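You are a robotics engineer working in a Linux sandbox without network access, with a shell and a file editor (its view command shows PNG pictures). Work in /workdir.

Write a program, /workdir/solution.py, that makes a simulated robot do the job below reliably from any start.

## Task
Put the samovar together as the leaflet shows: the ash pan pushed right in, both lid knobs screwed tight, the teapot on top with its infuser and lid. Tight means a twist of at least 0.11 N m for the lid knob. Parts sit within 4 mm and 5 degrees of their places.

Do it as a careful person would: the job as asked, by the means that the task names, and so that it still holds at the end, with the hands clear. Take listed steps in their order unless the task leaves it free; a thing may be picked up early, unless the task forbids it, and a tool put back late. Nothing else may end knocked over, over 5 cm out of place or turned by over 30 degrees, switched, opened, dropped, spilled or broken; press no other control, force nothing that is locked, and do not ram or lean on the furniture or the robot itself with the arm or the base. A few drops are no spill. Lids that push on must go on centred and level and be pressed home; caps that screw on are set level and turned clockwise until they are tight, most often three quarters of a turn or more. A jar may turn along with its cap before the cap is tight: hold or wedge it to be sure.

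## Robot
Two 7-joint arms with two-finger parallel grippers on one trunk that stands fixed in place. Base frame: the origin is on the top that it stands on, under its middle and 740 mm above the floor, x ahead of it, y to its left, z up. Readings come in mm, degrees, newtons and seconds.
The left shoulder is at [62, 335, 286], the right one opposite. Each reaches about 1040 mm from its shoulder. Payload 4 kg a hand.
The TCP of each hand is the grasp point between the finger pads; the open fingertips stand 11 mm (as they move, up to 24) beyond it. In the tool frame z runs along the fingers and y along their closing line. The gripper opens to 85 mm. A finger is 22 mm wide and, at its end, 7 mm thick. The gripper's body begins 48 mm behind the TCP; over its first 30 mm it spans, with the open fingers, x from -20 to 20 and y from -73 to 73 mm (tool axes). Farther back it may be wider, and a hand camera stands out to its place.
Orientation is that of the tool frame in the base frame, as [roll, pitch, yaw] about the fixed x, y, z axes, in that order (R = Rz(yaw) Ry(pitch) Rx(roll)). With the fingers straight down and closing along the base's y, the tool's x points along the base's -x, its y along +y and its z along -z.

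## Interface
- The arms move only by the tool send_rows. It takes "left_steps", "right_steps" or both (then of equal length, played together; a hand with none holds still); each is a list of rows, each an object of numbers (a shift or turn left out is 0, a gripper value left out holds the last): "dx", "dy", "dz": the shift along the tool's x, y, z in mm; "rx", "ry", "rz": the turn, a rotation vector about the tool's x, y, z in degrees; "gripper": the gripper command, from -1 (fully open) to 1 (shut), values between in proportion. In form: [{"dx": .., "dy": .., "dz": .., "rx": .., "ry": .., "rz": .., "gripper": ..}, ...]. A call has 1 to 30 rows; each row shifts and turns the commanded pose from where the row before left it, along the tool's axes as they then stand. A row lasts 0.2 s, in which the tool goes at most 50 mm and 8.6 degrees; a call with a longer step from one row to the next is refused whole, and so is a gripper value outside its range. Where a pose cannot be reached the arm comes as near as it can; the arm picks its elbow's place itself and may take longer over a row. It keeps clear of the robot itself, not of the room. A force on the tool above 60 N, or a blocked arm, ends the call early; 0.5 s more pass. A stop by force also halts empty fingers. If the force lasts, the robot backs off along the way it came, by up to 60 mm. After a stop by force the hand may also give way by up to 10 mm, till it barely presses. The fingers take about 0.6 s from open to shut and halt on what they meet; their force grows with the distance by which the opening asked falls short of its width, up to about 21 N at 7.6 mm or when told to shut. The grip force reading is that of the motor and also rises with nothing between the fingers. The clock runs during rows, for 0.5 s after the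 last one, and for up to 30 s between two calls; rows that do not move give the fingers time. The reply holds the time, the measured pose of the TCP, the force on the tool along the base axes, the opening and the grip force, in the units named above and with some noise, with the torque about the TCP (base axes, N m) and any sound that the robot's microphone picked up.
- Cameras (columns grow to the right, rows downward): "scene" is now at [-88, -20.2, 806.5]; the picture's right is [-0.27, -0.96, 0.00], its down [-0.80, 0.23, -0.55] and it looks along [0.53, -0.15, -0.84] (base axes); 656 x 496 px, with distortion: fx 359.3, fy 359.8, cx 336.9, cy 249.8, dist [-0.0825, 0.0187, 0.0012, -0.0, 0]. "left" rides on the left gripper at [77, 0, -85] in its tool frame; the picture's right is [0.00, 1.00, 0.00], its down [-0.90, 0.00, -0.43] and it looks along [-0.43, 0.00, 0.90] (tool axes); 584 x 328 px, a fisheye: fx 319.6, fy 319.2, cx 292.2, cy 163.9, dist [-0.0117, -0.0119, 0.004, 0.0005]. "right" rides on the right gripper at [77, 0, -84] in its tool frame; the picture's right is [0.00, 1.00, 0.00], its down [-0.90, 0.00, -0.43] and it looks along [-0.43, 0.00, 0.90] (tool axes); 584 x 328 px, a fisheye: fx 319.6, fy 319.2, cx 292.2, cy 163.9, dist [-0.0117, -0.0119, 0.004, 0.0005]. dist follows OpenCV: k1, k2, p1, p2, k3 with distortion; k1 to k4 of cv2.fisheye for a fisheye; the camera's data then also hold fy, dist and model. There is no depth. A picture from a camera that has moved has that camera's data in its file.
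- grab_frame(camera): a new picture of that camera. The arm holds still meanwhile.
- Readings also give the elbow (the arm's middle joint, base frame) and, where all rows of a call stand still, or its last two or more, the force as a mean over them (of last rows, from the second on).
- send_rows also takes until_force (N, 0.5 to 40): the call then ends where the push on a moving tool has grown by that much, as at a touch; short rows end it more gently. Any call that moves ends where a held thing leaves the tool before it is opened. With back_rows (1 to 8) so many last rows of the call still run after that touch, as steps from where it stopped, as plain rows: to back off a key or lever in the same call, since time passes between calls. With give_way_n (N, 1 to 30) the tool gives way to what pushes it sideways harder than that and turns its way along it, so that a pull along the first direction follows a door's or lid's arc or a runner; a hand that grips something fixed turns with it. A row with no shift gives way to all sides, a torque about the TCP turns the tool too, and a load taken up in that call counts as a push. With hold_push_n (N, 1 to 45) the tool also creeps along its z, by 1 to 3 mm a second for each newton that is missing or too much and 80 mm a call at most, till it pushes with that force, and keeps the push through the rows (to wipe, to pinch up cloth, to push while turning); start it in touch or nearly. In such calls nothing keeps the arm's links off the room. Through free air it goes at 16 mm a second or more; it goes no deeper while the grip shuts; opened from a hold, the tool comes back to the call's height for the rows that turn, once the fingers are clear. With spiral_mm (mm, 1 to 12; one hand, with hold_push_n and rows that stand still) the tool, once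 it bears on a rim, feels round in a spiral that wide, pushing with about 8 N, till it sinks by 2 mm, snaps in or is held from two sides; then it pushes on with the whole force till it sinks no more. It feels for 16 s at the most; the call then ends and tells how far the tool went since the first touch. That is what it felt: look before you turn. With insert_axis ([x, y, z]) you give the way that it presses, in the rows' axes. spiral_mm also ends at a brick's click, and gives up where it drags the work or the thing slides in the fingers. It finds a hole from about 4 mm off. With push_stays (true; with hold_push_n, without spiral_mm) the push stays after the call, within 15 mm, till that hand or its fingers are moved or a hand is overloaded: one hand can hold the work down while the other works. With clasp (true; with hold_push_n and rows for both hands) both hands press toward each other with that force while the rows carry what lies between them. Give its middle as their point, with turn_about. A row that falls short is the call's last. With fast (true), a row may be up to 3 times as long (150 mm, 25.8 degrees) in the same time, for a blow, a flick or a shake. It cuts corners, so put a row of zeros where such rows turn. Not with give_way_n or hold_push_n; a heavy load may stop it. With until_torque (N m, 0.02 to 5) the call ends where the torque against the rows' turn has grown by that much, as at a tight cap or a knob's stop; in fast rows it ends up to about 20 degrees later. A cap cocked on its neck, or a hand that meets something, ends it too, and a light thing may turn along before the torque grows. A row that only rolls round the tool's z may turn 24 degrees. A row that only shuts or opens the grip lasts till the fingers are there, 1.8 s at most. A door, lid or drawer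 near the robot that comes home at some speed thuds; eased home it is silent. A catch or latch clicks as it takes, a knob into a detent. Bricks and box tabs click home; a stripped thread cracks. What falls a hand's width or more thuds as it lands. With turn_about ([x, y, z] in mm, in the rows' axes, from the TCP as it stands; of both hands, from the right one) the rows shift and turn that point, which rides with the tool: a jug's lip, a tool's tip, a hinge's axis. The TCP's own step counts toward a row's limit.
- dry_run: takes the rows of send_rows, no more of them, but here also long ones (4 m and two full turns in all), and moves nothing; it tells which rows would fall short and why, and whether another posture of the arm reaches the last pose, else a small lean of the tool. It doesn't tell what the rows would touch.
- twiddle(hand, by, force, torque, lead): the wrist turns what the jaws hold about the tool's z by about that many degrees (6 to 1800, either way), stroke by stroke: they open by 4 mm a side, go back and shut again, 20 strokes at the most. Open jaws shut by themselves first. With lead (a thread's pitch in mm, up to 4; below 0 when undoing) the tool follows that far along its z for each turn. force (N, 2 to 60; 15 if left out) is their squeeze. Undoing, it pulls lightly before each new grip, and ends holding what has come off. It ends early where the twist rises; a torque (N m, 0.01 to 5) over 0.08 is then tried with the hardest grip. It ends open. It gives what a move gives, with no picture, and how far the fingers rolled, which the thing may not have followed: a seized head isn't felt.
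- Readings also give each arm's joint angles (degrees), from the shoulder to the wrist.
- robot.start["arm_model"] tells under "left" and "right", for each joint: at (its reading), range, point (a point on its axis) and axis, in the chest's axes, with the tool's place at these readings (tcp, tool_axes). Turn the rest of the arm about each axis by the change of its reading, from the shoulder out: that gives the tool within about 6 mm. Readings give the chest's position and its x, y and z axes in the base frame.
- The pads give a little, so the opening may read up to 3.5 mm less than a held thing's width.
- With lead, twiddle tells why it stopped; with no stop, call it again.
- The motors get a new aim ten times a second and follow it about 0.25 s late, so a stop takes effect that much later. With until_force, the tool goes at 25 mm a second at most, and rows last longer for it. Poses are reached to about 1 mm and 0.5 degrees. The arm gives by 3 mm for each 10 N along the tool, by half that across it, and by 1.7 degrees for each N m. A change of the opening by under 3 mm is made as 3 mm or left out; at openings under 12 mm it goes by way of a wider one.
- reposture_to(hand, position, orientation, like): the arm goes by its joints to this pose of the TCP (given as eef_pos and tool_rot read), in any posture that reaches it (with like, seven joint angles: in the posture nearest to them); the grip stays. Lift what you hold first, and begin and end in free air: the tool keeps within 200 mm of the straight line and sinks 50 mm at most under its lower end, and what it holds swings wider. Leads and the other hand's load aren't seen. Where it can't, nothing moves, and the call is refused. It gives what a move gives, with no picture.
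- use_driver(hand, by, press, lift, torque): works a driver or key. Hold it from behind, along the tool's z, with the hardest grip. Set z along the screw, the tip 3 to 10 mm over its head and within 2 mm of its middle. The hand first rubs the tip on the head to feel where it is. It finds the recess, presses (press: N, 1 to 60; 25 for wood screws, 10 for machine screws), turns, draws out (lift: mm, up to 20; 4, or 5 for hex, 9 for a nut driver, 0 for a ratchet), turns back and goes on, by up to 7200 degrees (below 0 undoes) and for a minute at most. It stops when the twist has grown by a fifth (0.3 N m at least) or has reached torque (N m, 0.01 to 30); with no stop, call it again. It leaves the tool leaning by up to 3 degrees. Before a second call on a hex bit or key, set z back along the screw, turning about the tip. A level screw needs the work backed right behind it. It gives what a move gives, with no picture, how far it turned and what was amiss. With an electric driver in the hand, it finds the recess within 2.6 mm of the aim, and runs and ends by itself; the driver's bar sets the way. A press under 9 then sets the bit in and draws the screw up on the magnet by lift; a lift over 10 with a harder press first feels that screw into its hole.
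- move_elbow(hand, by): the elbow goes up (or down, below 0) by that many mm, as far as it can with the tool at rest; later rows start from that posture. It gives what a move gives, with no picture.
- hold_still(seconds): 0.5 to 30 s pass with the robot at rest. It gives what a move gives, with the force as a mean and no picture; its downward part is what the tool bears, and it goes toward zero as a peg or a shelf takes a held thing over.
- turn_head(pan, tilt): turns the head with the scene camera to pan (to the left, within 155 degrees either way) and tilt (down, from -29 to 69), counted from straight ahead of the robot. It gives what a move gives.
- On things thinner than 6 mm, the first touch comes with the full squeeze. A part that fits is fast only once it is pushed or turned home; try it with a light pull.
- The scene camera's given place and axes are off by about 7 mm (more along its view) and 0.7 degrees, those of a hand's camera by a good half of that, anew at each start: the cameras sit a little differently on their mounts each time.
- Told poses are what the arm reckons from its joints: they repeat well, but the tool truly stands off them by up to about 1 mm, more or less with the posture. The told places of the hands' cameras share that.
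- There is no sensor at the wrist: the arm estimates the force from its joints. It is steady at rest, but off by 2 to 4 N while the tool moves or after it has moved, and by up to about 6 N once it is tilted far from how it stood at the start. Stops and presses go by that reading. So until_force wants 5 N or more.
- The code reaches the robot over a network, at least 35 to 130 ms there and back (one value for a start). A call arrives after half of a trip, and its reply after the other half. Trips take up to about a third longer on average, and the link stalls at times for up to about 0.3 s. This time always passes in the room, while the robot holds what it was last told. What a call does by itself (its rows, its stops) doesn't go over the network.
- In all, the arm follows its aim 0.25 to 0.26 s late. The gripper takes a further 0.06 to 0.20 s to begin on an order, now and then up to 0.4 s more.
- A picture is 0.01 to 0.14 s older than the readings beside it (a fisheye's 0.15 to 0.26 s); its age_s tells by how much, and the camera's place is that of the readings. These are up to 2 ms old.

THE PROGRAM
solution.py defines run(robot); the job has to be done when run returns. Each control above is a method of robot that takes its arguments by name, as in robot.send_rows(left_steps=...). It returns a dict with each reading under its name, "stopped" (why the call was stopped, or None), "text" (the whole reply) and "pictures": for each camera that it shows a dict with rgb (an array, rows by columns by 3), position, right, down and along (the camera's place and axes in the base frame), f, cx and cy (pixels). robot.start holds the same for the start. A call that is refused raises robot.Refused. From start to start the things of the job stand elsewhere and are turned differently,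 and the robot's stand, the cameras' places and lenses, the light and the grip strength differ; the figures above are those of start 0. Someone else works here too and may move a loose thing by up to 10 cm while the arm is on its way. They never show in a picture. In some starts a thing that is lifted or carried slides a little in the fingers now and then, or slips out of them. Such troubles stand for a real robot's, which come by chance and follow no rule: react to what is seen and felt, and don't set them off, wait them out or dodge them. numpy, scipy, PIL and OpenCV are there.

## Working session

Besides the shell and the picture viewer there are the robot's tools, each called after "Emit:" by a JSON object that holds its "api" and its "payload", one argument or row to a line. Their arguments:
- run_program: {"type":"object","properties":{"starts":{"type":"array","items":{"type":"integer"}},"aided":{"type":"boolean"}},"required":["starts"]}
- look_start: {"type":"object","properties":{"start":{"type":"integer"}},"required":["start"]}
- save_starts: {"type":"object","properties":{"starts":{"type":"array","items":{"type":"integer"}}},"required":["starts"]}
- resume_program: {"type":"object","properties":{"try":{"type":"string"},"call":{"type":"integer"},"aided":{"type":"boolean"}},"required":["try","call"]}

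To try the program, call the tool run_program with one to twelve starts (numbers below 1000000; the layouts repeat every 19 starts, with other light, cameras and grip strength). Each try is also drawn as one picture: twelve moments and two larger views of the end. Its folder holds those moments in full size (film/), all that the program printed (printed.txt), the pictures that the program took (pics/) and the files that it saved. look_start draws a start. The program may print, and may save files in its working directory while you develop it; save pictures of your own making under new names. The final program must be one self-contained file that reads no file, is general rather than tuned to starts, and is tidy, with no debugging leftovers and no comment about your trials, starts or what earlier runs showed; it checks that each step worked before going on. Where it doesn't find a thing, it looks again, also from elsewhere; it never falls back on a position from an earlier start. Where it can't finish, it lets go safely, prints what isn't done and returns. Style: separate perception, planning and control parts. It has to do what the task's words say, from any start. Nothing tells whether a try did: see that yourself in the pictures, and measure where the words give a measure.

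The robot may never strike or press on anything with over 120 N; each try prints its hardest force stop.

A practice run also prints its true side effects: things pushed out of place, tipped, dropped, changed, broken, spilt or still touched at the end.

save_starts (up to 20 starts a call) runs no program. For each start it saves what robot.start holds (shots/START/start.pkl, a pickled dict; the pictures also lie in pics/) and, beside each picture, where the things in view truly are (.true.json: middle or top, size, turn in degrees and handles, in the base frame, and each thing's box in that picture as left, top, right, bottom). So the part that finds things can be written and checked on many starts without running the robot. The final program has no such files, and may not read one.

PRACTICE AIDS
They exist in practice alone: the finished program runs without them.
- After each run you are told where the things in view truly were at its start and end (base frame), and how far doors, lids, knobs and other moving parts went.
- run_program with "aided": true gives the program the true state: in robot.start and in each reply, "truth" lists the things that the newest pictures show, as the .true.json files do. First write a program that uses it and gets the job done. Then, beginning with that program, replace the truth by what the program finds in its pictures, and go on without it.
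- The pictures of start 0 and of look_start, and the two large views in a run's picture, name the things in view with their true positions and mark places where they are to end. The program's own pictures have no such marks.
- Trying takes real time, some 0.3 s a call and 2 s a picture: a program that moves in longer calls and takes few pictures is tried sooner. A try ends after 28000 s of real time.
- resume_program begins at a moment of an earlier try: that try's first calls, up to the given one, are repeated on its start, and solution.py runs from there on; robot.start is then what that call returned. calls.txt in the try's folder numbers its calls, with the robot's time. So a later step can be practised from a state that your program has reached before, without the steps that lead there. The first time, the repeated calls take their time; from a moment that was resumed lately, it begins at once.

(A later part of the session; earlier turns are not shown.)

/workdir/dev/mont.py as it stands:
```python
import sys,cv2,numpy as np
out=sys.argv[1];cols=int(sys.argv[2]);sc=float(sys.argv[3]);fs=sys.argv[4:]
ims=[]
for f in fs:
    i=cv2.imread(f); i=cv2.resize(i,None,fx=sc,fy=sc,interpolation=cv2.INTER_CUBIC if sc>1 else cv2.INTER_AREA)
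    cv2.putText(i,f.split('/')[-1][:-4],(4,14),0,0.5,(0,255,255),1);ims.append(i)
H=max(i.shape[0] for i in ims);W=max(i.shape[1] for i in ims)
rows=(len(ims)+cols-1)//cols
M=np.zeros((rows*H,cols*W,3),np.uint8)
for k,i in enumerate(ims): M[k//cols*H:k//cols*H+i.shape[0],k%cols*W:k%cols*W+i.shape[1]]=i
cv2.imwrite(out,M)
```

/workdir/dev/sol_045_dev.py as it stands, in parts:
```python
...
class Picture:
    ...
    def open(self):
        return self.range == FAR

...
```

Emit:
{"api": "run_program", "payload": {
  "starts": [2001,2002,2003,2004,2005,2006,2007,2008,2009,2010,2011,2012]
}}

```text
start 2001: the program ran to its end; ended at 1119 s after 542 calls; force stops 0; side effects: none; picture: runs/050_start2001/film.png
truly, at the start (base frame, mm): samovar boiler middle [160.0, 114.0, 90.0], turned 13.0 degrees; ash pan middle [469.0, 111.0, 14.0], turned -179.0 degrees; tap handle middle [420.0, -143.0, 24.0], turned -103.0 degrees; charcoal insert middle [348.0, -12.0, 51.0], turned 141.0 degrees; boiler lid middle [23.0, -180.0, 16.0], turned 42.0 degrees; teapot ring middle [602.0, 69.0, 16.0], turned 63.0 degrees; enamel teapot middle [449.0, 283.0, 36.0], turned 40.0 degrees; tea infuser middle [534.0, 198.0, 26.0], turned 62.0 degrees; teapot lid middle [708.0, 309.0, 16.0], turned -33.0 degrees; lid knob middle [219.0, -109.0, 27.0], turned 98.0 degrees; lid knob middle [380.0, -234.0, 11.0], turned 29.0 degrees; small parts block middle [256.0, -114.0, 15.0], turned 14.0 degrees; samovar leaflet middle [374.0, 519.0, 133.0], turned 40.0 degrees
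truly, at the end (base frame, mm): samovar boiler middle [240.0, 143.0, 90.0], turned -29.0 degrees; ash pan middle [248.0, 69.0, 29.0], turned -29.0 degrees; tap handle middle [173.0, 180.0, 90.0], turned -29.0 degrees; boiler lid middle [277.0, 123.0, 170.0], turned 151.0 degrees; teapot ring middle [278.0, 121.0, 200.0], turned 94.0 degrees; enamel teapot middle [278.0, 121.0, 246.0], turned -29.0 degrees; tea infuser middle [279.0, 121.0, 268.0], turned 32.0 degrees; teapot lid middle [278.0, 120.0, 303.0], turned -77.0 degrees; lid knob middle [229.0, 150.0, 192.0], turned -64.0 degrees; samovar leaflet middle [374.0, 519.0, 133.0], turned 40.0 degrees
Trouble: the knob is not where it was
The samovar is assembled.

start 2002: the program ran to its end; ended at 1150 s after 576 calls; force stops 0; side effects: none; picture: runs/050_start2002/film.png
truly, at the start (base frame, mm): samovar boiler middle [396.0, 111.0, 90.0], turned -136.0 degrees; ash pan middle [628.0, 140.0, 14.0], turned 49.0 degrees; tap handle middle [267.0, -232.0, 24.0], turned -136.0 degrees; charcoal insert middle [306.0, 201.0, 51.0], turned 58.0 degrees; boiler lid middle [153.0, -98.0, 16.0], turned 78.0 degrees; teapot ring middle [212.0, 183.0, 16.0], turned -136.0 degrees; enamel teapot middle [585.0, 487.0, 36.0], turned -2.0 degrees; tea infuser middle [603.0, 281.0, 26.0], turned -14.0 degrees; teapot lid middle [837.0, 385.0, 16.0], turned -161.0 degrees; lid knob middle [448.0, -136.0, 11.0], turned -119.0 degrees; lid knob middle [498.0, -30.0, 11.0], turned -11.0 degrees; small parts block middle [379.0, -135.0, 15.0], turned 48.0 degrees; samovar leaflet middle [373.0, 596.0, 133.0], turned 58.0 degrees
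truly, at the end (base frame, mm): samovar boiler middle [360.0, 105.0, 90.0], turned -110.0 degrees; ash pan middle [288.0, 86.0, 30.0], turned -110.0 degrees; tap handle middle [387.0, 177.0, 90.0], turned -111.0 degrees; boiler lid middle [346.0, 66.0, 170.0], turned 68.0 degrees; teapot ring middle [344.0, 64.0, 200.0], turned -172.0 degrees; enamel teapot middle [345.0, 64.0, 246.0], turned -111.0 degrees; tea infuser middle [345.0, 63.0, 268.0], turned -50.0 degrees; teapot lid middle [345.0, 63.0, 303.0], turned 116.0 degrees; lid knob middle [326.0, 15.0, 192.0], turned -49.0 degrees; lid knob middle [366.0, 117.0, 192.0], turned -54.0 degrees; samovar leaflet middle [373.0, 596.0, 133.0], turned 58.0 degrees
Trouble: the pan lies otherwise than planned
Trouble: the pan lies otherwise than planned
Trouble: stopped (left hand): the held thing left the tool; the commanded pose is now the measured one
Trouble: stopped in row 3 (left hand): the held thing left the tool; the commanded pose is now the measured one
Trouble: there is no way to bring the potlid to its seat
Trouble: stopped in row 1 (left hand): the held thing left the tool; the commanded pose is now the measured one
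The samovar is assembled.

start 2003: the program ran to its end; ended at 990 s after 438 calls; force stops 0; side effects: none; picture: runs/050_start2003/film.png
truly, at the start (base frame, mm): samovar boiler middle [324.0, 82.0, 90.0], turned 41.0 degrees; ash pan middle [505.0, 77.0, 14.0], turned -45.0 degrees; tap handle middle [333.0, -284.0, 24.0], turned 103.0 degrees; charcoal insert middle [343.0, -86.0, 51.0], turned 74.0 degrees; boiler lid middle [126.0, -138.0, 16.0], turned -105.0 degrees; teapot ring middle [470.0, 252.0, 16.0], turned -10.0 degrees; enamel teapot middle [626.0, 421.0, 36.0], turned 3.0 degrees; tea infuser middle [561.0, 171.0, 26.0], turned -3.0 degrees; teapot lid middle [800.0, 300.0, 16.0], turned 62.0 degrees; lid knob middle [361.0, -237.0, 11.0], turned 159.0 degrees; lid knob middle [485.0, -167.0, 11.0], turned -70.0 degrees; small parts block middle [362.0, -171.0, 15.0], turned 44.0 degrees; samovar leaflet middle [341.0, 510.0, 133.0], turned 48.0 degrees
truly, at the end (base frame, mm): samovar boiler middle [320.0, 86.0, 90.0], turned 41.0 degrees; ash pan middle [392.0, 68.0, 30.0], turned 41.0 degrees; tap handle middle [261.0, 36.0, 90.0], turned -139.0 degrees; boiler lid middle [353.0, 114.0, 170.0], turned -139.0 degrees; teapot ring middle [352.0, 114.0, 200.0], turned -29.0 degrees; enamel teapot middle [352.0, 113.0, 246.0], turned 41.0 degrees; tea infuser middle [352.0, 114.0, 268.0], turned -22.0 degrees; teapot lid middle [352.0, 114.0, 303.0], turned -2.0 degrees; lid knob middle [312.0, 78.0, 192.0], turned -75.0 degrees; samovar leaflet middle [341.0, 510.0, 133.0], turned 48.0 degrees
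Trouble: the pan is not where it was
Trouble: the pan lies otherwise than planned
The samovar is assembled.

start 2004: the program ran to its end; ended at 895 s after 443 calls; force stops 0; side effects: none; picture: runs/050_start2004/film.png
truly, at the start (base frame, mm): samovar boiler middle [305.0, 43.0, 90.0], turned -69.0 degrees; ash pan middle [541.0, 54.0, 14.0], turned -82.0 degrees; tap handle middle [230.0, -86.0, 24.0], turned 143.0 degrees; charcoal insert middle [413.0, -110.0, 51.0], turned -40.0 degrees; boiler lid middle [73.0, -161.0, 16.0], turned -48.0 degrees; teapot ring middle [518.0, 261.0, 16.0], turned 18.0 degrees; enamel teapot middle [725.0, 276.0, 36.0], turned -99.0 degrees; tea infuser middle [695.0, 70.0, 26.0], turned 148.0 degrees; teapot lid middle [825.0, 178.0, 16.0], turned -142.0 degrees; lid knob middle [399.0, -244.0, 11.0], turned 35.0 degrees; lid knob middle [514.0, -124.0, 11.0], turned -64.0 degrees; small parts block middle [338.0, -213.0, 15.0], turned 39.0 degrees; samovar leaflet middle [382.0, 481.0, 133.0], turned 28.0 degrees
truly, at the end (base frame, mm): samovar boiler middle [314.0, 44.0, 90.0], turned -69.0 degrees; ash pan middle [273.0, -18.0, 29.0], turned -69.0 degrees; tap handle middle [286.0, 117.0, 90.0], turned 111.0 degrees; boiler lid middle [330.0, 4.0, 170.0], turned -71.0 degrees; teapot ring middle [329.0, 4.0, 200.0], turned -7.0 degrees; enamel teapot middle [328.0, 3.0, 246.0], turned -69.0 degrees; tea infuser middle [329.0, 4.0, 268.0], turned 94.0 degrees; teapot lid middle [328.0, 4.0, 303.0], turned 180.0 degrees; lid knob middle [312.0, 56.0, 192.0], turned -65.0 degrees; lid knob middle [348.0, -48.0, 192.0], turned -28.0 degrees; samovar leaflet middle [382.0, 481.0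, 133.0], turned 28.0 degrees
The samovar is assembled.

start 2005: the program ran to its end; ended at 1038 s after 523 calls; force stops 0; side effects: none; picture: runs/050_start2005/film.png
truly, at the start (base frame, mm): samovar boiler middle [388.0, 167.0, 90.0], turned 55.0 degrees; ash pan middle [636.0, 157.0, 14.0], turned 23.0 degrees; tap handle middle [536.0, 97.0, 24.0], turned -161.0 degrees; charcoal insert middle [255.0, 53.0, 51.0], turned -17.0 degrees; boiler lid middle [115.0, -106.0, 16.0], turned -152.0 degrees; teapot ring middle [537.0, 321.0, 16.0], turned -83.0 degrees; enamel teapot middle [635.0, 601.0, 36.0], turned 62.0 degrees; tea infuser middle [642.0, 443.0, 26.0], turned 79.0 degrees; teapot lid middle [791.0, 409.0, 16.0], turned -57.0 degrees; lid knob middle [426.0, -138.0, 11.0], turned -76.0 degrees; lid knob middle [476.0, -75.0, 11.0], turned -92.0 degrees; small parts block middle [388.0, -102.0, 15.0], turned 49.0 degrees; samovar leaflet middle [365.0, 616.0, 133.0], turned 58.0 degrees
truly, at the end (base frame, mm): samovar boiler middle [409.0, 161.0, 90.0], turned 80.0 degrees; ash pan middle [476.0, 192.0, 29.0], turned 80.0 degrees; tap handle middle [395.0, 84.0, 90.0], turned -99.0 degrees; boiler lid middle [414.0, 202.0, 170.0], turned -100.0 degrees; teapot ring middle [415.0, 203.0, 200.0], turned -107.0 degrees; enamel teapot middle [416.0, 202.0, 246.0], turned 81.0 degrees; tea infuser middle [415.0, 202.0, 268.0], turned 51.0 degrees; teapot lid middle [415.0, 203.0, 303.0], turned -110.0 degrees; lid knob middle [405.0, 148.0, 192.0], turned -51.0 degrees; lid knob middle [423.0, 256.0, 192.0], turned -164.0 degrees; samovar leaflet middle [365.0, 616.0, 133.0], turned 58.0 degrees
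Trouble: stopped (right hand): the held thing left the tool; the commanded pose is now the measured one
The samovar is assembled.

start 2006: the program ran to its end; ended at 928 s after 445 calls; force stops 0; side effects: none; picture: runs/050_start2006/film.png
truly, at the start (base frame, mm): samovar boiler middle [421.0, 38.0, 90.0], turned 139.0 degrees; ash pan middle [504.0, 186.0, 14.0], turned 28.0 degrees; tap handle middle [335.0, -107.0, 24.0], turned 172.0 degrees; charcoal insert middle [172.0, 135.0, 51.0], turned 79.0 degrees; boiler lid middle [106.0, -140.0, 16.0], turned 112.0 degrees; teapot ring middle [258.0, 170.0, 16.0], turned -177.0 degrees; enamel teapot middle [598.0, 431.0, 36.0], turned 139.0 degrees; tea infuser middle [647.0, 277.0, 26.0], turned 170.0 degrees; teapot lid middle [816.0, 235.0, 16.0], turned -3.0 degrees; lid knob middle [347.0, -255.0, 27.0], turned -54.0 degrees; lid knob middle [475.0, -145.0, 11.0], turned -115.0 degrees; small parts block middle [356.0, -215.0, 15.0], turned 57.0 degrees
truly, at the end (base frame, mm): samovar boiler middle [416.0, 31.0, 90.0], turned 139.0 degrees; ash pan middle [424.0, 105.0, 30.0], turned 139.0 degrees; tap handle middle [474.0, -20.0, 90.0], turned 139.0 degrees; boiler lid middle [385.0, 59.0, 170.0], turned 139.0 degrees; teapot ring middle [385.0, 59.0, 200.0], turned 172.0 degrees; enamel teapot middle [385.0, 59.0, 246.0], turned 138.0 degrees; tea infuser middle [385.0, 59.0, 268.0], turned 131.0 degrees; teapot lid middle [384.0, 58.0, 303.0], turned -30.0 degrees; lid knob middle [344.0, 95.0, 192.0], turned -77.0 degrees; lid knob middle [427.0, 22.0, 192.0], turned -50.0 degrees; samovar leaflet middle [275.0, 536.0, 133.0], turned 26.0 degrees
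Trouble: the knob is not where it was
The samovar is assembled.

start 2007: the program ran to its end; ended at 942 s after 480 calls; force stops 0; side effects: none; picture: runs/050_start2007/film.png
truly, at the start (base frame, mm): samovar boiler middle [363.0, 177.0, 90.0], turned -47.0 degrees; ash pan middle [572.0, 60.0, 14.0], turned 76.0 degrees; tap handle middle [236.0, 10.0, 24.0], turned -7.0 degrees; charcoal insert middle [345.0, 22.0, 51.0], turned 145.0 degrees; boiler lid middle [72.0, -139.0, 16.0], turned -125.0 degrees; teapot ring middle [153.0, 192.0, 16.0], turned -20.0 degrees; enamel teapot middle [511.0, 316.0, 36.0], turned -49.0 degrees; tea infuser middle [564.0, 203.0, 26.0], turned -136.0 degrees; teapot lid middle [707.0, 425.0, 16.0], turned 155.0 degrees; lid knob middle [364.0, -248.0, 11.0], turned -74.0 degrees; lid knob middle [398.0, -144.0, 11.0], turned -40.0 degrees; small parts block middle [298.0, -198.0, 15.0], turned 43.0 degrees; samovar leaflet middle [361.0, 496.0, 133.0], turned 43.0 degrees
truly, at the end (base frame, mm): samovar boiler middle [401.0, 223.0, 90.0], turned -71.0 degrees; ash pan middle [357.0, 163.0, 29.0], turned -71.0 degrees; tap handle middle [376.0, 296.0, 90.0], turned 109.0 degrees; boiler lid middle [414.0, 183.0, 170.0], turned -72.0 degrees; teapot ring middle [415.0, 182.0, 200.0], turned -60.0 degrees; enamel teapot middle [415.0, 182.0, 246.0], turned -71.0 degrees; tea infuser middle [415.0, 181.0, 268.0], turned -147.0 degrees; teapot lid middle [414.0, 180.0, 303.0], turned 119.0 degrees; lid knob middle [432.0, 131.0, 192.0], turned -71.0 degrees; lid knob middle [397.0, 235.0, 192.0], turned -133.0 degrees; samovar leaflet middle [361.0, 496.0, 133.0], turned 43.0 degrees
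Trouble: the lid lies otherwise than planned
The samovar is assembled.

start 2008: the program ran to its end; ended at 914 s after 457 calls; force stops 0; side effects: none; picture: runs/050_start2008/film.png
truly, at the start (base frame, mm): samovar boiler middle [479.0, 126.0, 90.0], turned 4.0 degrees; ash pan middle [443.0, 273.0, 14.0], turned -62.0 degrees; tap handle middle [552.0, 253.0, 24.0], turned 89.0 degrees; charcoal insert middle [718.0, 200.0, 51.0], turned -165.0 degrees; boiler lid middle [895.0, 110.0, 16.0], turned -143.0 degrees; teapot ring middle [285.0, 291.0, 16.0], turned 91.0 degrees; enamel teapot middle [273.0, 58.0, 36.0], turned 75.0 degrees; tea infuser middle [269.0, 197.0, 26.0], turned -96.0 degrees; teapot lid middle [156.0, 253.0, 16.0], turned 0.0 degrees; lid knob middle [681.0, 435.0, 11.0], turned 124.0 degrees; lid knob middle [620.0, 393.0, 11.0], turned 110.0 degrees; samovar leaflet middle [324.0, -191.0, 133.0], turned -172.0 degrees; small parts block middle [718.0, 341.0, 15.0], turned -175.0 degrees
truly, at the end (base frame, mm): samovar boiler middle [478.0, 103.0, 90.0], turned 29.0 degrees; ash pan middle [545.0, 71.0, 30.0], turned 29.0 degrees; tap handle middle [411.0, 66.0, 90.0], turned 29.0 degrees; boiler lid middle [515.0, 124.0, 170.0], turned -149.0 degrees; teapot ring middle [516.0, 125.0, 200.0], turned 166.0 degrees; enamel teapot middle [515.0, 125.0, 246.0], turned 30.0 degrees; tea infuser middle [515.0, 125.0, 268.0], turned -37.0 degrees; teapot lid middle [515.0, 124.0, 303.0], turned 179.0 degrees; lid knob middle [468.0, 95.0, 192.0], turned 12.0 degrees; samovar leaflet middle [324.0, -191.0, 133.0], turned -172.0 degrees
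The samovar is assembled.

start 2009: the program ran to its end; ended at 913 s after 444 calls; force stops 0; side effects: none; picture: runs/050_start2009/film.png
truly, at the start (base frame, mm): samovar boiler middle [304.0, 195.0, 90.0], turned 48.0 degrees; ash pan middle [497.0, 165.0, 14.0], turned 166.0 degrees; tap handle middle [304.0, -190.0, 24.0], turned -176.0 degrees; charcoal insert middle [163.0, 289.0, 51.0], turned 26.0 degrees; boiler lid middle [164.0, -38.0, 16.0], turned -48.0 degrees; teapot ring middle [778.0, 384.0, 16.0], turned -97.0 degrees; enamel teapot middle [455.0, 390.0, 36.0], turned 56.0 degrees; tea infuser middle [557.0, 331.0, 26.0], turned 159.0 degrees; teapot lid middle [657.0, 325.0, 16.0], turned 142.0 degrees; lid knob middle [362.0, -120.0, 11.0], turned 63.0 degrees; lid knob middle [390.0, 14.0, 11.0], turned 21.0 degrees; small parts block middle [317.0, -69.0, 15.0], turned 58.0 degrees; samovar leaflet middle [223.0, 586.0, 133.0], turned 48.0 degrees
truly, at the end (base frame, mm): samovar boiler middle [300.0, 200.0, 90.0], turned 49.0 degrees; ash pan middle [374.0, 192.0, 29.0], turned 49.0 degrees; tap handle middle [249.0, 142.0, 90.0], turned 49.0 degrees; boiler lid middle [326.0, 233.0, 170.0], turned 48.0 degrees; teapot ring middle [329.0, 233.0, 200.0], turned 117.0 degrees; enamel teapot middle [328.0, 233.0, 246.0], turned 49.0 degrees; tea infuser middle [328.0, 233.0, 268.0], turned 148.0 degrees; teapot lid middle [328.0, 233.0, 303.0], turned 115.0 degrees; lid knob middle [290.0, 192.0, 192.0], turned -61.0 degrees; lid knob middle [363.0, 274.0, 192.0], turned -59.0 degrees; samovar leaflet middle [223.0, 586.0, 133.0], turned 48.0 degrees
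The samovar is assembled.

start 2010: the program ran to its end; ended at 1458 s after 639 calls; force stops 0; side effects: none; picture: runs/050_start2010/film.png
truly, at the start (base frame, mm): samovar boiler middle [239.0, 234.0, 90.0], turned -40.0 degrees; ash pan middle [517.0, 152.0, 14.0], turned -88.0 degrees; tap handle middle [437.0, -73.0, 24.0], turned 66.0 degrees; charcoal insert middle [356.0, 5.0, 51.0], turned 12.0 degrees; boiler lid middle [164.0, 11.0, 16.0], turned 44.0 degrees; teapot ring middle [475.0, 339.0, 16.0], turned -88.0 degrees; enamel teapot middle [643.0, 455.0, 36.0], turned -173.0 degrees; tea infuser middle [563.0, 273.0, 26.0], turned 159.0 degrees; teapot lid middle [756.0, 323.0, 16.0], turned -100.0 degrees; lid knob middle [349.0, -162.0, 11.0], turned 122.0 degrees; lid knob middle [472.0, -102.0, 11.0], turned 12.0 degrees; samovar leaflet middle [378.0, 578.0, 133.0], turned 42.0 degrees; small parts block middle [311.0, -134.0, 15.0], turned 42.0 degrees
truly, at the end (base frame, mm): samovar boiler middle [281.0, 235.0, 90.0], turned -19.0 degrees; ash pan middle [302.0, 164.0, 29.0], turned -19.0 degrees; tap handle middle [208.0, 259.0, 90.0], turned 161.0 degrees; boiler lid middle [320.0, 220.0, 170.0], turned -19.0 degrees; teapot ring middle [323.0, 221.0, 200.0], turned -137.0 degrees; enamel teapot middle [322.0, 220.0, 246.0], turned -19.0 degrees; tea infuser middle [323.0, 221.0, 268.0], turned 141.0 degrees; teapot lid middle [324.0, 220.0, 303.0], turned -119.0 degrees; lid knob middle [268.0, 238.0, 192.0], turned 102.0 degrees; lid knob middle [372.0, 202.0, 192.0], turned 91.0 degrees; samovar leaflet middle [378.0, 578.0, 133.0], turned 42.0 degrees
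Trouble: the pan is not where it was
Trouble: the pan lies otherwise than planned
Trouble: the pan is not where it was
Trouble: the pan lies otherwise than planned
Trouble: the pan is not where it was
Trouble: the pan lies otherwise than planned
Trouble: stopped (right hand): the held thing left the tool; the commanded pose is now the measured one
Trouble: the knob 1 has gone
The samovar is assembled.

start 2011: the program ran to its end; ended at 1051 s after 516 calls; force stops 0; side effects: none; picture: runs/050_start2011/film.png
truly, at the start (base frame, mm): samovar boiler middle [272.0, 172.0, 90.0], turned 141.0 degrees; ash pan middle [450.0, 226.0, 14.0], turned -19.0 degrees; tap handle middle [474.0, 111.0, 24.0], turned -25.0 degrees; charcoal insert middle [448.0, -14.0, 51.0], turned -99.0 degrees; boiler lid middle [104.0, -140.0, 16.0], turned -66.0 degrees; teapot ring middle [648.0, 210.0, 16.0], turned 88.0 degrees; enamel teapot middle [503.0, 505.0, 36.0], turned -124.0 degrees; tea infuser middle [612.0, 326.0, 26.0], turned 108.0 degrees; teapot lid middle [749.0, 422.0, 16.0], turned -145.0 degrees; lid knob middle [252.0, -46.0, 11.0], turned -80.0 degrees; lid knob middle [345.0, 15.0, 11.0], turned 156.0 degrees; small parts block middle [317.0, -81.0, 15.0], turned 50.0 degrees; samovar leaflet middle [251.0, 638.0, 133.0], turned 59.0 degrees
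truly, at the end (base frame, mm): samovar boiler middle [268.0, 166.0, 90.0], turned 141.0 degrees; ash pan middle [274.0, 240.0, 29.0], turned 141.0 degrees; tap handle middle [328.0, 117.0, 90.0], turned -39.0 degrees; boiler lid middle [234.0, 194.0, 170.0], turned -40.0 degrees; teapot ring middle [235.0, 193.0, 200.0], turned 79.0 degrees; enamel teapot middle [235.0, 192.0, 246.0], turned 141.0 degrees; tea infuser middle [235.0, 193.0, 268.0], turned 97.0 degrees; teapot lid middle [235.0, 194.0, 303.0], turned 176.0 degrees; lid knob middle [192.0, 229.0, 192.0], turned -58.0 degrees; lid knob middle [276.0, 158.0, 192.0], turned 95.0 degrees; samovar leaflet middle [251.0, 638.0, 133.0], turned 59.0 degrees
Trouble: stopped (left hand): the held thing left the tool; the commanded pose is now the measured one
Trouble: the pan lies otherwise than planned
Trouble: stopped (left hand): the held thing left the tool; the commanded pose is now the measured one
The samovar is assembled.

start 2012: the program ran to its end; ended at 921 s after 467 calls; force stops 0; side effects: none; picture: runs/050_start2012/film.png
truly, at the start (base frame, mm): samovar boiler middle [359.0, 243.0, 90.0], turned 66.0 degrees; ash pan middle [583.0, 161.0, 14.0], turned 133.0 degrees; tap handle middle [221.0, -175.0, 24.0], turned 139.0 degrees; charcoal insert middle [147.0, 196.0, 51.0], turned 177.0 degrees; boiler lid middle [164.0, -68.0, 16.0], turned -48.0 degrees; teapot ring middle [462.0, 85.0, 16.0], turned 148.0 degrees; enamel teapot middle [610.0, 513.0, 36.0], turned 129.0 degrees; tea infuser middle [685.0, 307.0, 26.0], turned 42.0 degrees; teapot lid middle [778.0, 511.0, 16.0], turned -174.0 degrees; lid knob middle [300.0, -59.0, 11.0], turned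 121.0 degrees; lid knob middle [423.0, -7.0, 11.0], turned 142.0 degrees; samovar leaflet middle [351.0, 615.0, 133.0], turned 45.0 degrees; small parts block middle [335.0, -99.0, 15.0], turned 30.0 degrees
truly, at the end (base frame, mm): samovar boiler middle [361.0, 246.0, 90.0], turned 94.0 degrees; ash pan middle [419.0, 293.0, 30.0], turned 94.0 degrees; tap handle middle [367.0, 170.0, 90.0], turned -86.0 degrees; boiler lid middle [359.0, 290.0, 170.0], turned 94.0 degrees; teapot ring middle [359.0, 290.0, 200.0], turned -178.0 degrees; enamel teapot middle [359.0, 289.0, 246.0], turned 95.0 degrees; tea infuser middle [358.0, 288.0, 268.0], turned 31.0 degrees; teapot lid middle [359.0, 288.0, 303.0], turned 159.0 degrees; lid knob middle [363.0, 235.0, 192.0], turned 104.0 degrees; lid knob middle [355.0, 345.0, 192.0], turned 106.0 degrees; samovar leaflet middle [351.0, 615.0, 133.0], turned 45.0 degrees
The samovar is assembled.
```

```bash
cd /workdir && cp solution.py dev/sol_050.py; ls runs/050_start2001 runs/050_start2001/film; cat dev/final.py; head -c 600 runs/050_start2001/calls.txt; grep -c twiddle runs/050_*/calls.txt; grep twiddle runs/050_start2001/calls.txt | cut -c1-300; df -h /workdir | tail -1
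```

```text
runs/050_start2001:
calls.txt
film
film.png
pics
printed.txt
solution.py

runs/050_start2001/film:
00_0s.png
01_46s.png
02_124s.png
03_199s.png
04_269s.png
05_351s.png
06_460s.png
07_583s.png
08_760s.png
09_950s.png
10_1028s.png
11_1119s.png
# final true errors of aided runs: final.py 036
from rp import *
import os
for d in sorted(glob.glob('/workdir/runs/%s*'%sys.argv[1])):
    if not os.path.exists(d+'/rec.pkl'): continue
    R=Run(os.path.basename(d));last={}
    for k,a,r in R.L:
        if not isinstance(r,str):
            for t in r.get('truth',[]): last[TN.get(t['name'])]=t
    if 'boiler' not in last: continue
    b=last['boiler'];y=b['yaw'];ax=np.array(b['centre'][:2])+43*np.array([np.cos(np.radians(y)),np.sin(np.radians(y))])
    tr=open(d+'/trace.txt').read();be=[float(x) for x in re.findall(r'samovar moved.*?<boiler est-true \[.*?\] yaw (\S+)',tr)]
    print(os.path.basename(d),'yaw',*['%s %+.0f'%(n,wrap(last[n]['yaw']-y,180)) for n in('handle','lid','teapot') if n in last],'off',*['%s %.1f'%(n,np.linalg.norm(ax-last[n]['centre'][:2])) for n in('lid','ring','teapot','potlid') if n in last],'boiler yaw err max %.1f last %.1f'%(max(map(abs,be or [0])),(be or [0])[-1]))
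1 0.1 s grab_frame
2 0.3 s grab_frame
3 0.8 s grab_frame
4 6.8 s reposture_to
5 8.7 s reposture_to
6 8.9 s grab_frame
7 18.9 s reposture_to
8 19.1 s grab_frame
9 21.5 s send_rows
10 21.6 s grab_frame
11 31.1 s reposture_to
12 31.2 s grab_frame
13 32.5 s send_rows
14 39.8 s reposture_to
15 42.6 s reposture_to
16 45.6 s reposture_to
17 45.7 s grab_frame
18 56.0 s reposture_to
19 56.1 s grab_frame
20 58.6 s send_rows
21 58.8 s grab_frame
22 68.2 s reposture_to
23 68.3 s grab_frame
24 69.6 s send_rows
25 76.9 s reposture_to
26 79.8 s reposture_to
27 79.9 s grab_frame
28 93.2 s grab_frame
29 124.0 runs/050_start2001/calls.txt:6
runs/050_start2002/calls.txt:6
runs/050_start2003/calls.txt:6
runs/050_start2004/calls.txt:6
runs/050_start2005/calls.txt:6
runs/050_start2006/calls.txt:6
runs/050_start2007/calls.txt:6
runs/050_start2008/calls.txt:6
runs/050_start2009/calls.txt:6
runs/050_start2010/calls.txt:6
runs/050_start2011/calls.txt:6
runs/050_start2012/calls.txt:6
323 678.1 s twiddle
324 700.1 s twiddle
325 711.5 s twiddle
412 901.5 s twiddle
413 923.8 s twiddle
414 934.9 s twiddle
/dev/vda        252G   15G   67G  19% /
```

View /workdir/runs/050_start2010/film.png

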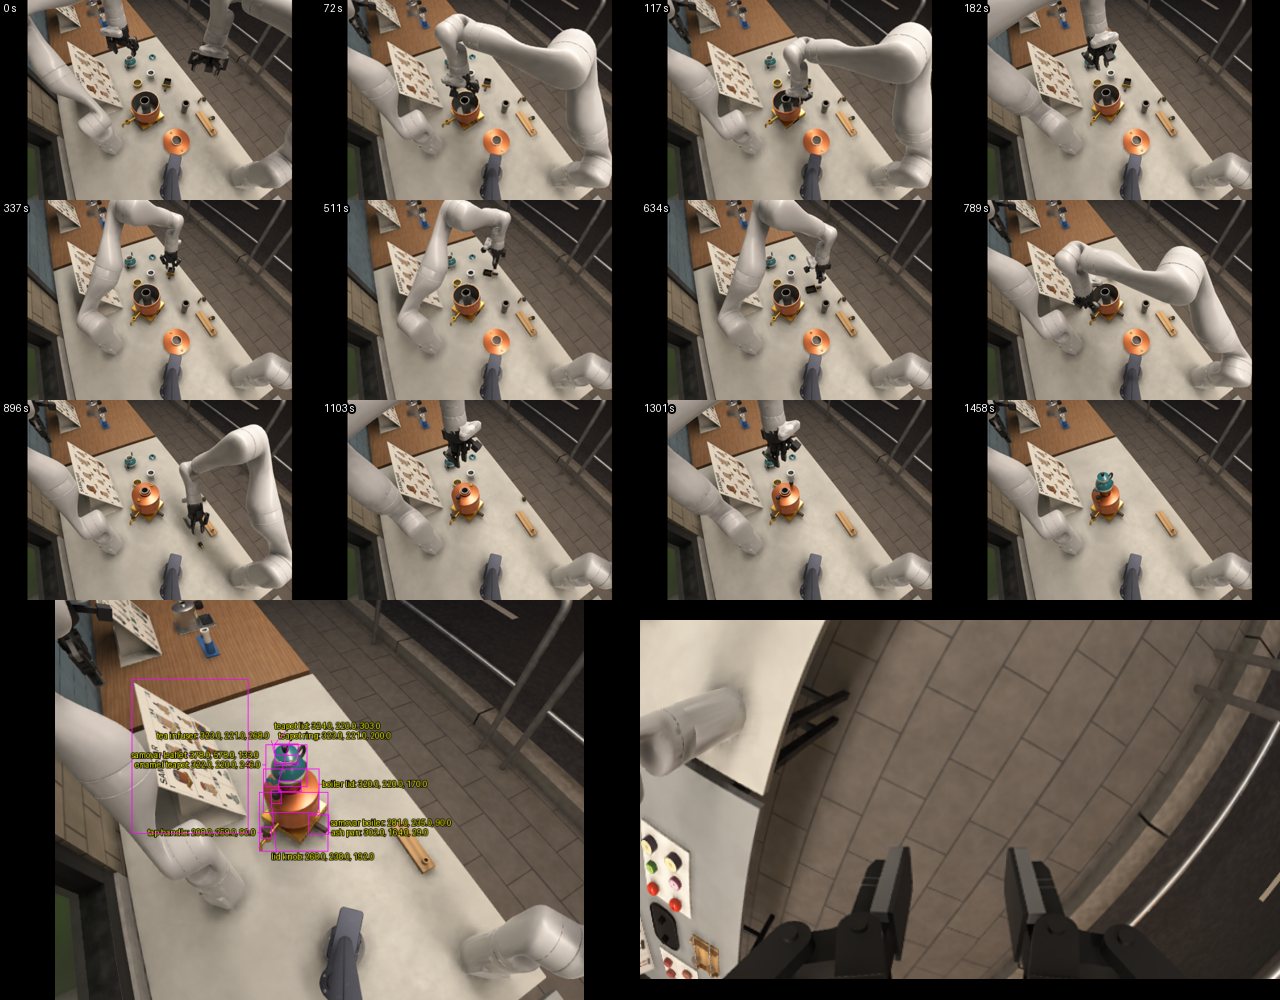

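```bash
cd /workdir && cat > dev/ends.py <<'EOF'
# ends.py file: rows "start bx by byaw | pan x y yaw | handle x y yaw | lid x y yaw | ring x y | teapot x y yaw | infuser x y | potlid x y | knob x y ..."
import sys,numpy as np
w=lambda a,p:(a+p/2)%p-p/2
for l in open(sys.argv[1]):
    g=[[float(v) for v in p.split()] for p in l.split('|')]
    s,bx,by,y=g[0];c,n=np.cos(np.radians(y)),np.sin(np.radians(y));R=np.array([[c,n],[-n,c]]);ax=np.array([bx+42.3*c,by+42.3*n])
    loc=lambda v:R@(np.array(v[:2])-ax)
    out=[]
    for name,v,p,per in zip('pan handle lid ring teapot infuser potlid'.split(),g[1:],[(0,-59.5),(-120,0)]+[(0,0)]*5,[360,180,180,0,360,0,0]):
        out.append('%s %.1f'%(name,np.linalg.norm(loc(v)-p))+('/%+.0f°'%w(v[2]-y,per) if per else ''))
    out+=['knob %.1f'%np.linalg.norm(np.abs(loc(v))-(55,0)) for v in g[8:]]
    print(int(s),*out)
EOF
cat > /tmp/e50.txt <<'EOF'
2001 240 143 -29|248 69 -29|173 180 -29|277 123 151|278 121|278 121 -29|279 121|278 120|229 150
2002 360 105 -110|288 86 -110|387 177 -111|346 66 68|344 64|345 64 -111|345 63|345 63|326 15|366 117
2003 320 86 41|392 68 41|261 36 -139|353 114 -139|352 114|352 113 41|352 114|352 114|312 78
2004 314 44 -69|273 -18 -69|286 117 111|330 4 -71|329 4|328 3 -69|329 4|328 4|312 56|348 -48
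2005 409 161 80|476 192 80|395 84 -99|414 202 -100|415 203|416 202 81|415 202|415 203|405 148|423 256
2006 416 31 139|424 105 139|474 -20 139|385 59 139|385 59|385 59 138|385 59|384 58|344 95|427 22
2007 401 223 -71|357 163 -71|376 296 109|414 183 -72|415 182|415 182 -71|415 181|414 180|432 131|397 235
2008 478 103 29|545 71 29|411 66 29|515 124 -149|516 125|515 125 30|515 125|515 124|468 95
2009 300 200 49|374 192 49|249 142 49|326 233 48|329 233|328 233 49|328 233|328 233|290 192|363 274
2010 281 235 -19|302 164 -19|208 259 161|320 220 -19|323 221|322 220 -19|323 221|324 220|268 238|372 202
2011 268 166 141|274 240 141|328 117 -39|234 194 -40|235 193|235 192 141|235 193|235 194|192 229|276 158
2012 361 246 94|419 293 94|367 170 -86|359 290 94|359 290|359 289 95|358 288|359 288|363 235|355 345
EOF
python3 dev/ends.py /tmp/e50.txt; ls runs/050_start2010/pics | grep png | head -70 | tr '\n' ' '; sed -n 28,130p runs/050_start2010/calls.txt | tr '\n' ';'
```

```text
2001 pan 1.5/+0° handle 1.2/+0° lid 0.5/+0° ring 1.8 teapot 1.8/+0° infuser 2.5 potlid 2.7 knob 0.8
2002 pan 1.7/+0° handle 1.1/-1° lid 0.9/-2° ring 2.0 teapot 1.4/-1° infuser 2.3 potlid 2.3 knob 1.6 knob 1.7
2003 pan 1.3/+0° handle 1.0/+0° lid 1.1/+0° ring 0.3 teapot 0.8/+0° infuser 0.3 potlid 0.3 knob 1.6
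2004 pan 1.3/+0° handle 0.5/+0° lid 1.0/-2° ring 0.5 teapot 1.9/+0° infuser 0.5 potlid 1.3 knob 2.6 knob 1.5
2005 pan 1.1/+0° handle 0.7/+1° lid 2.4/+0° ring 1.4 teapot 0.7/+1° infuser 1.5 potlid 1.4 knob 1.9 knob 3.0
2006 pan 1.6/+0° handle 0.6/+0° lid 1.0/+0° ring 1.0 teapot 1.0/-1° infuser 1.0 potlid 0.8 knob 1.4 knob 1.6
2007 pan 1.6/+0° handle 0.6/+0° lid 0.8/-1° ring 1.0 teapot 1.0/+0° infuser 2.0 potlid 3.1 knob 0.7 knob 0.1
2008 pan 1.2/+0° handle 1.2/+0° lid 0.5/+2° ring 1.8 teapot 1.5/+1° infuser 1.5 potlid 0.5 knob 2.2
2009 pan 1.6/+0° handle 0.6/+0° lid 2.1/-1° ring 1.6 teapot 1.1/+0° infuser 1.1 potlid 1.1 knob 2.3 knob 1.0
2010 pan 1.0/+0° handle 1.4/+0° lid 1.6/+0° ring 2.0 teapot 1.6/+0° infuser 2.0 potlid 3.2 knob 1.5 knob 1.7
2011 pan 1.8/+0° handle 0.4/+0° lid 1.8/-1° ring 0.4 teapot 0.6/+0° infuser 0.4 potlid 1.4 knob 1.8 knob 1.9
2012 pan 1.7/+0° handle 1.6/+0° lid 2.0/+0° ring 2.0 teapot 1.2/+1° infuser 0.2 potlid 1.0 knob 2.0 knob 2.1
000_left.png 000_right.png 000_scene.png 001_scene.png 002_left.png 003_right.png 007_left.png 010_left.png 012_left.png 015_left.png 023_right.png 026_right.png 028_right.png 031_right.png 036_scene.png 037_scene.png 042_right.png 044_right.png 048_right.png 064_scene.png 067_left.png 068_scene.png 071_left.png 074_left.png 077_left.png 093_scene.png 096_left.png 097_scene.png 102_left.png 106_left.png 108_scene.png 114_left.png 115_scene.png 121_left.png 124_left.png 132_left.png 137_left.png 139_left.png 140_scene.png 144_left.png 147_left.png 154_left.png 160_left.png 162_left.png 163_scene.png 168_left.png 169_scene.png 174_left.png 177_left.png 184_left.png 189_left.png 191_left.png 192_scene.png 198_left.png 199_scene.png 205_left.png 208_left.png 215_left.png 220_left.png 222_left.png 224_scene.png 228_left.png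 231_left.png 238_left.png 243_left.png 245_left.png 246_scene.png 256_right.png 259_right.png 271_right.png 28 82.4 s grab_frame;29 95.9 s grab_frame;30 100.8 s send_rows;31 103.6 s reposture_to;32 106.3 s reposture_to;33 106.3 s grab_frame;34 108.5 s send_rows;35 108.5 s grab_frame;36 111.2 s send_rows;37 112.4 s send_rows;38 112.4 s grab_frame;39 113.5 s send_rows;40 114.5 s send_rows;41 115.5 s send_rows;42 116.4 s send_rows;43 117.4 s send_rows;44 118.3 s send_rows;45 119.3 s send_rows;46 120.2 s send_rows;47 121.6 s send_rows;48 122.8 s send_rows;49 128.2 s send_rows;50 130.8 s reposture_to;51 133.3 s reposture_to;52 133.4 s grab_frame;53 137.0 s reposture_to;54 139.5 s reposture_to;55 139.6 s grab_frame;56 140.6 s grab_frame;57 145.0 s send_rows;58 147.1 s reposture_to;59 147.2 s grab_frame;60 149.2 s send_rows;61 149.3 s grab_frame;62 152.0 s send_rows;63 153.1 s send_rows;64 153.2 s grab_frame;65 154.3 s send_rows;66 155.2 s send_rows;67 156.2 s send_rows;68 157.2 s send_rows;69 158.1 s send_rows;70 159.1 s send_rows;71 160.0 s send_rows;72 161.0 s send_rows;73 162.3 s send_rows;74 164.5 s send_rows;75 169.8 s send_rows;76 173.0 s reposture_to;77 175.3 s reposture_to;78 175.4 s grab_frame;79 178.9 s reposture_to;80 181.3 s reposture_to;81 181.3 s grab_frame;82 182.3 s grab_frame;83 213.0 s send_rows;84 217.2 s reposture_to;85 221.3 s reposture_to;86 221.4 s grab_frame;87 224.7 s send_rows;88 226.2 s send_rows;89 226.3 s grab_frame;90 227.4 s send_rows;91 227.4 s grab_frame;92 258.2 s send_rows;93 261.6 s reposture_to;94 265.1 s reposture_to;95 268.4 s reposture_to;96 268.5 s grab_frame;97 286.3 s grab_frame;98 308.7 s send_rows;99 312.3 s reposture_to;100 315.9 s reposture_to;101 319.5 s reposture_to;102 319.5 s grab_frame;103 320.6 s send_rows;104 322.2 s send_rows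;105 322.3 s grab_frame;106 323.1 s send_rows;107 324.5 s send_rows;108 325.6 s send_rows;109 326.8 s send_rows;110 327.9 s send_rows;111 329.8 s reposture_to;112 329.8 s grab_frame;113 331.2 s send_rows;114 333.7 s send_rows;115 334.7 s send_rows;116 335.8 s send_rows;117 335.9 s grab_frame;118 336.9 s send_rows;119 336.9 s grab_frame;120 337.1 s grab_frame;121 367.9 s send_rows;122 368.7 s reposture_to;123 368.7 s grab_frame;124 369.8 s send_rows;125 371.4 s send_rows;126 371.4 s grab_frame;127 372.3 s send_rows;128 373.9 s send_rows;129 375.0 s send_rows;130 376.2 s send_rows;
```

```bash
cd /workdir && P=runs/050_start2010/pics; python3 dev/mont.py /tmp/m.png 3 0.8 $P/102_left.png $P/106_left.png $P/114_left.png $P/121_left.png $P/124_left.png $P/132_left.png $P/137_left.png $P/139_left.png $P/144_left.png $P/147_left.png $P/154_left.png $P/160_left.png $P/162_left.png $P/168_left.png $P/174_left.png
```

```text
(no output)
```

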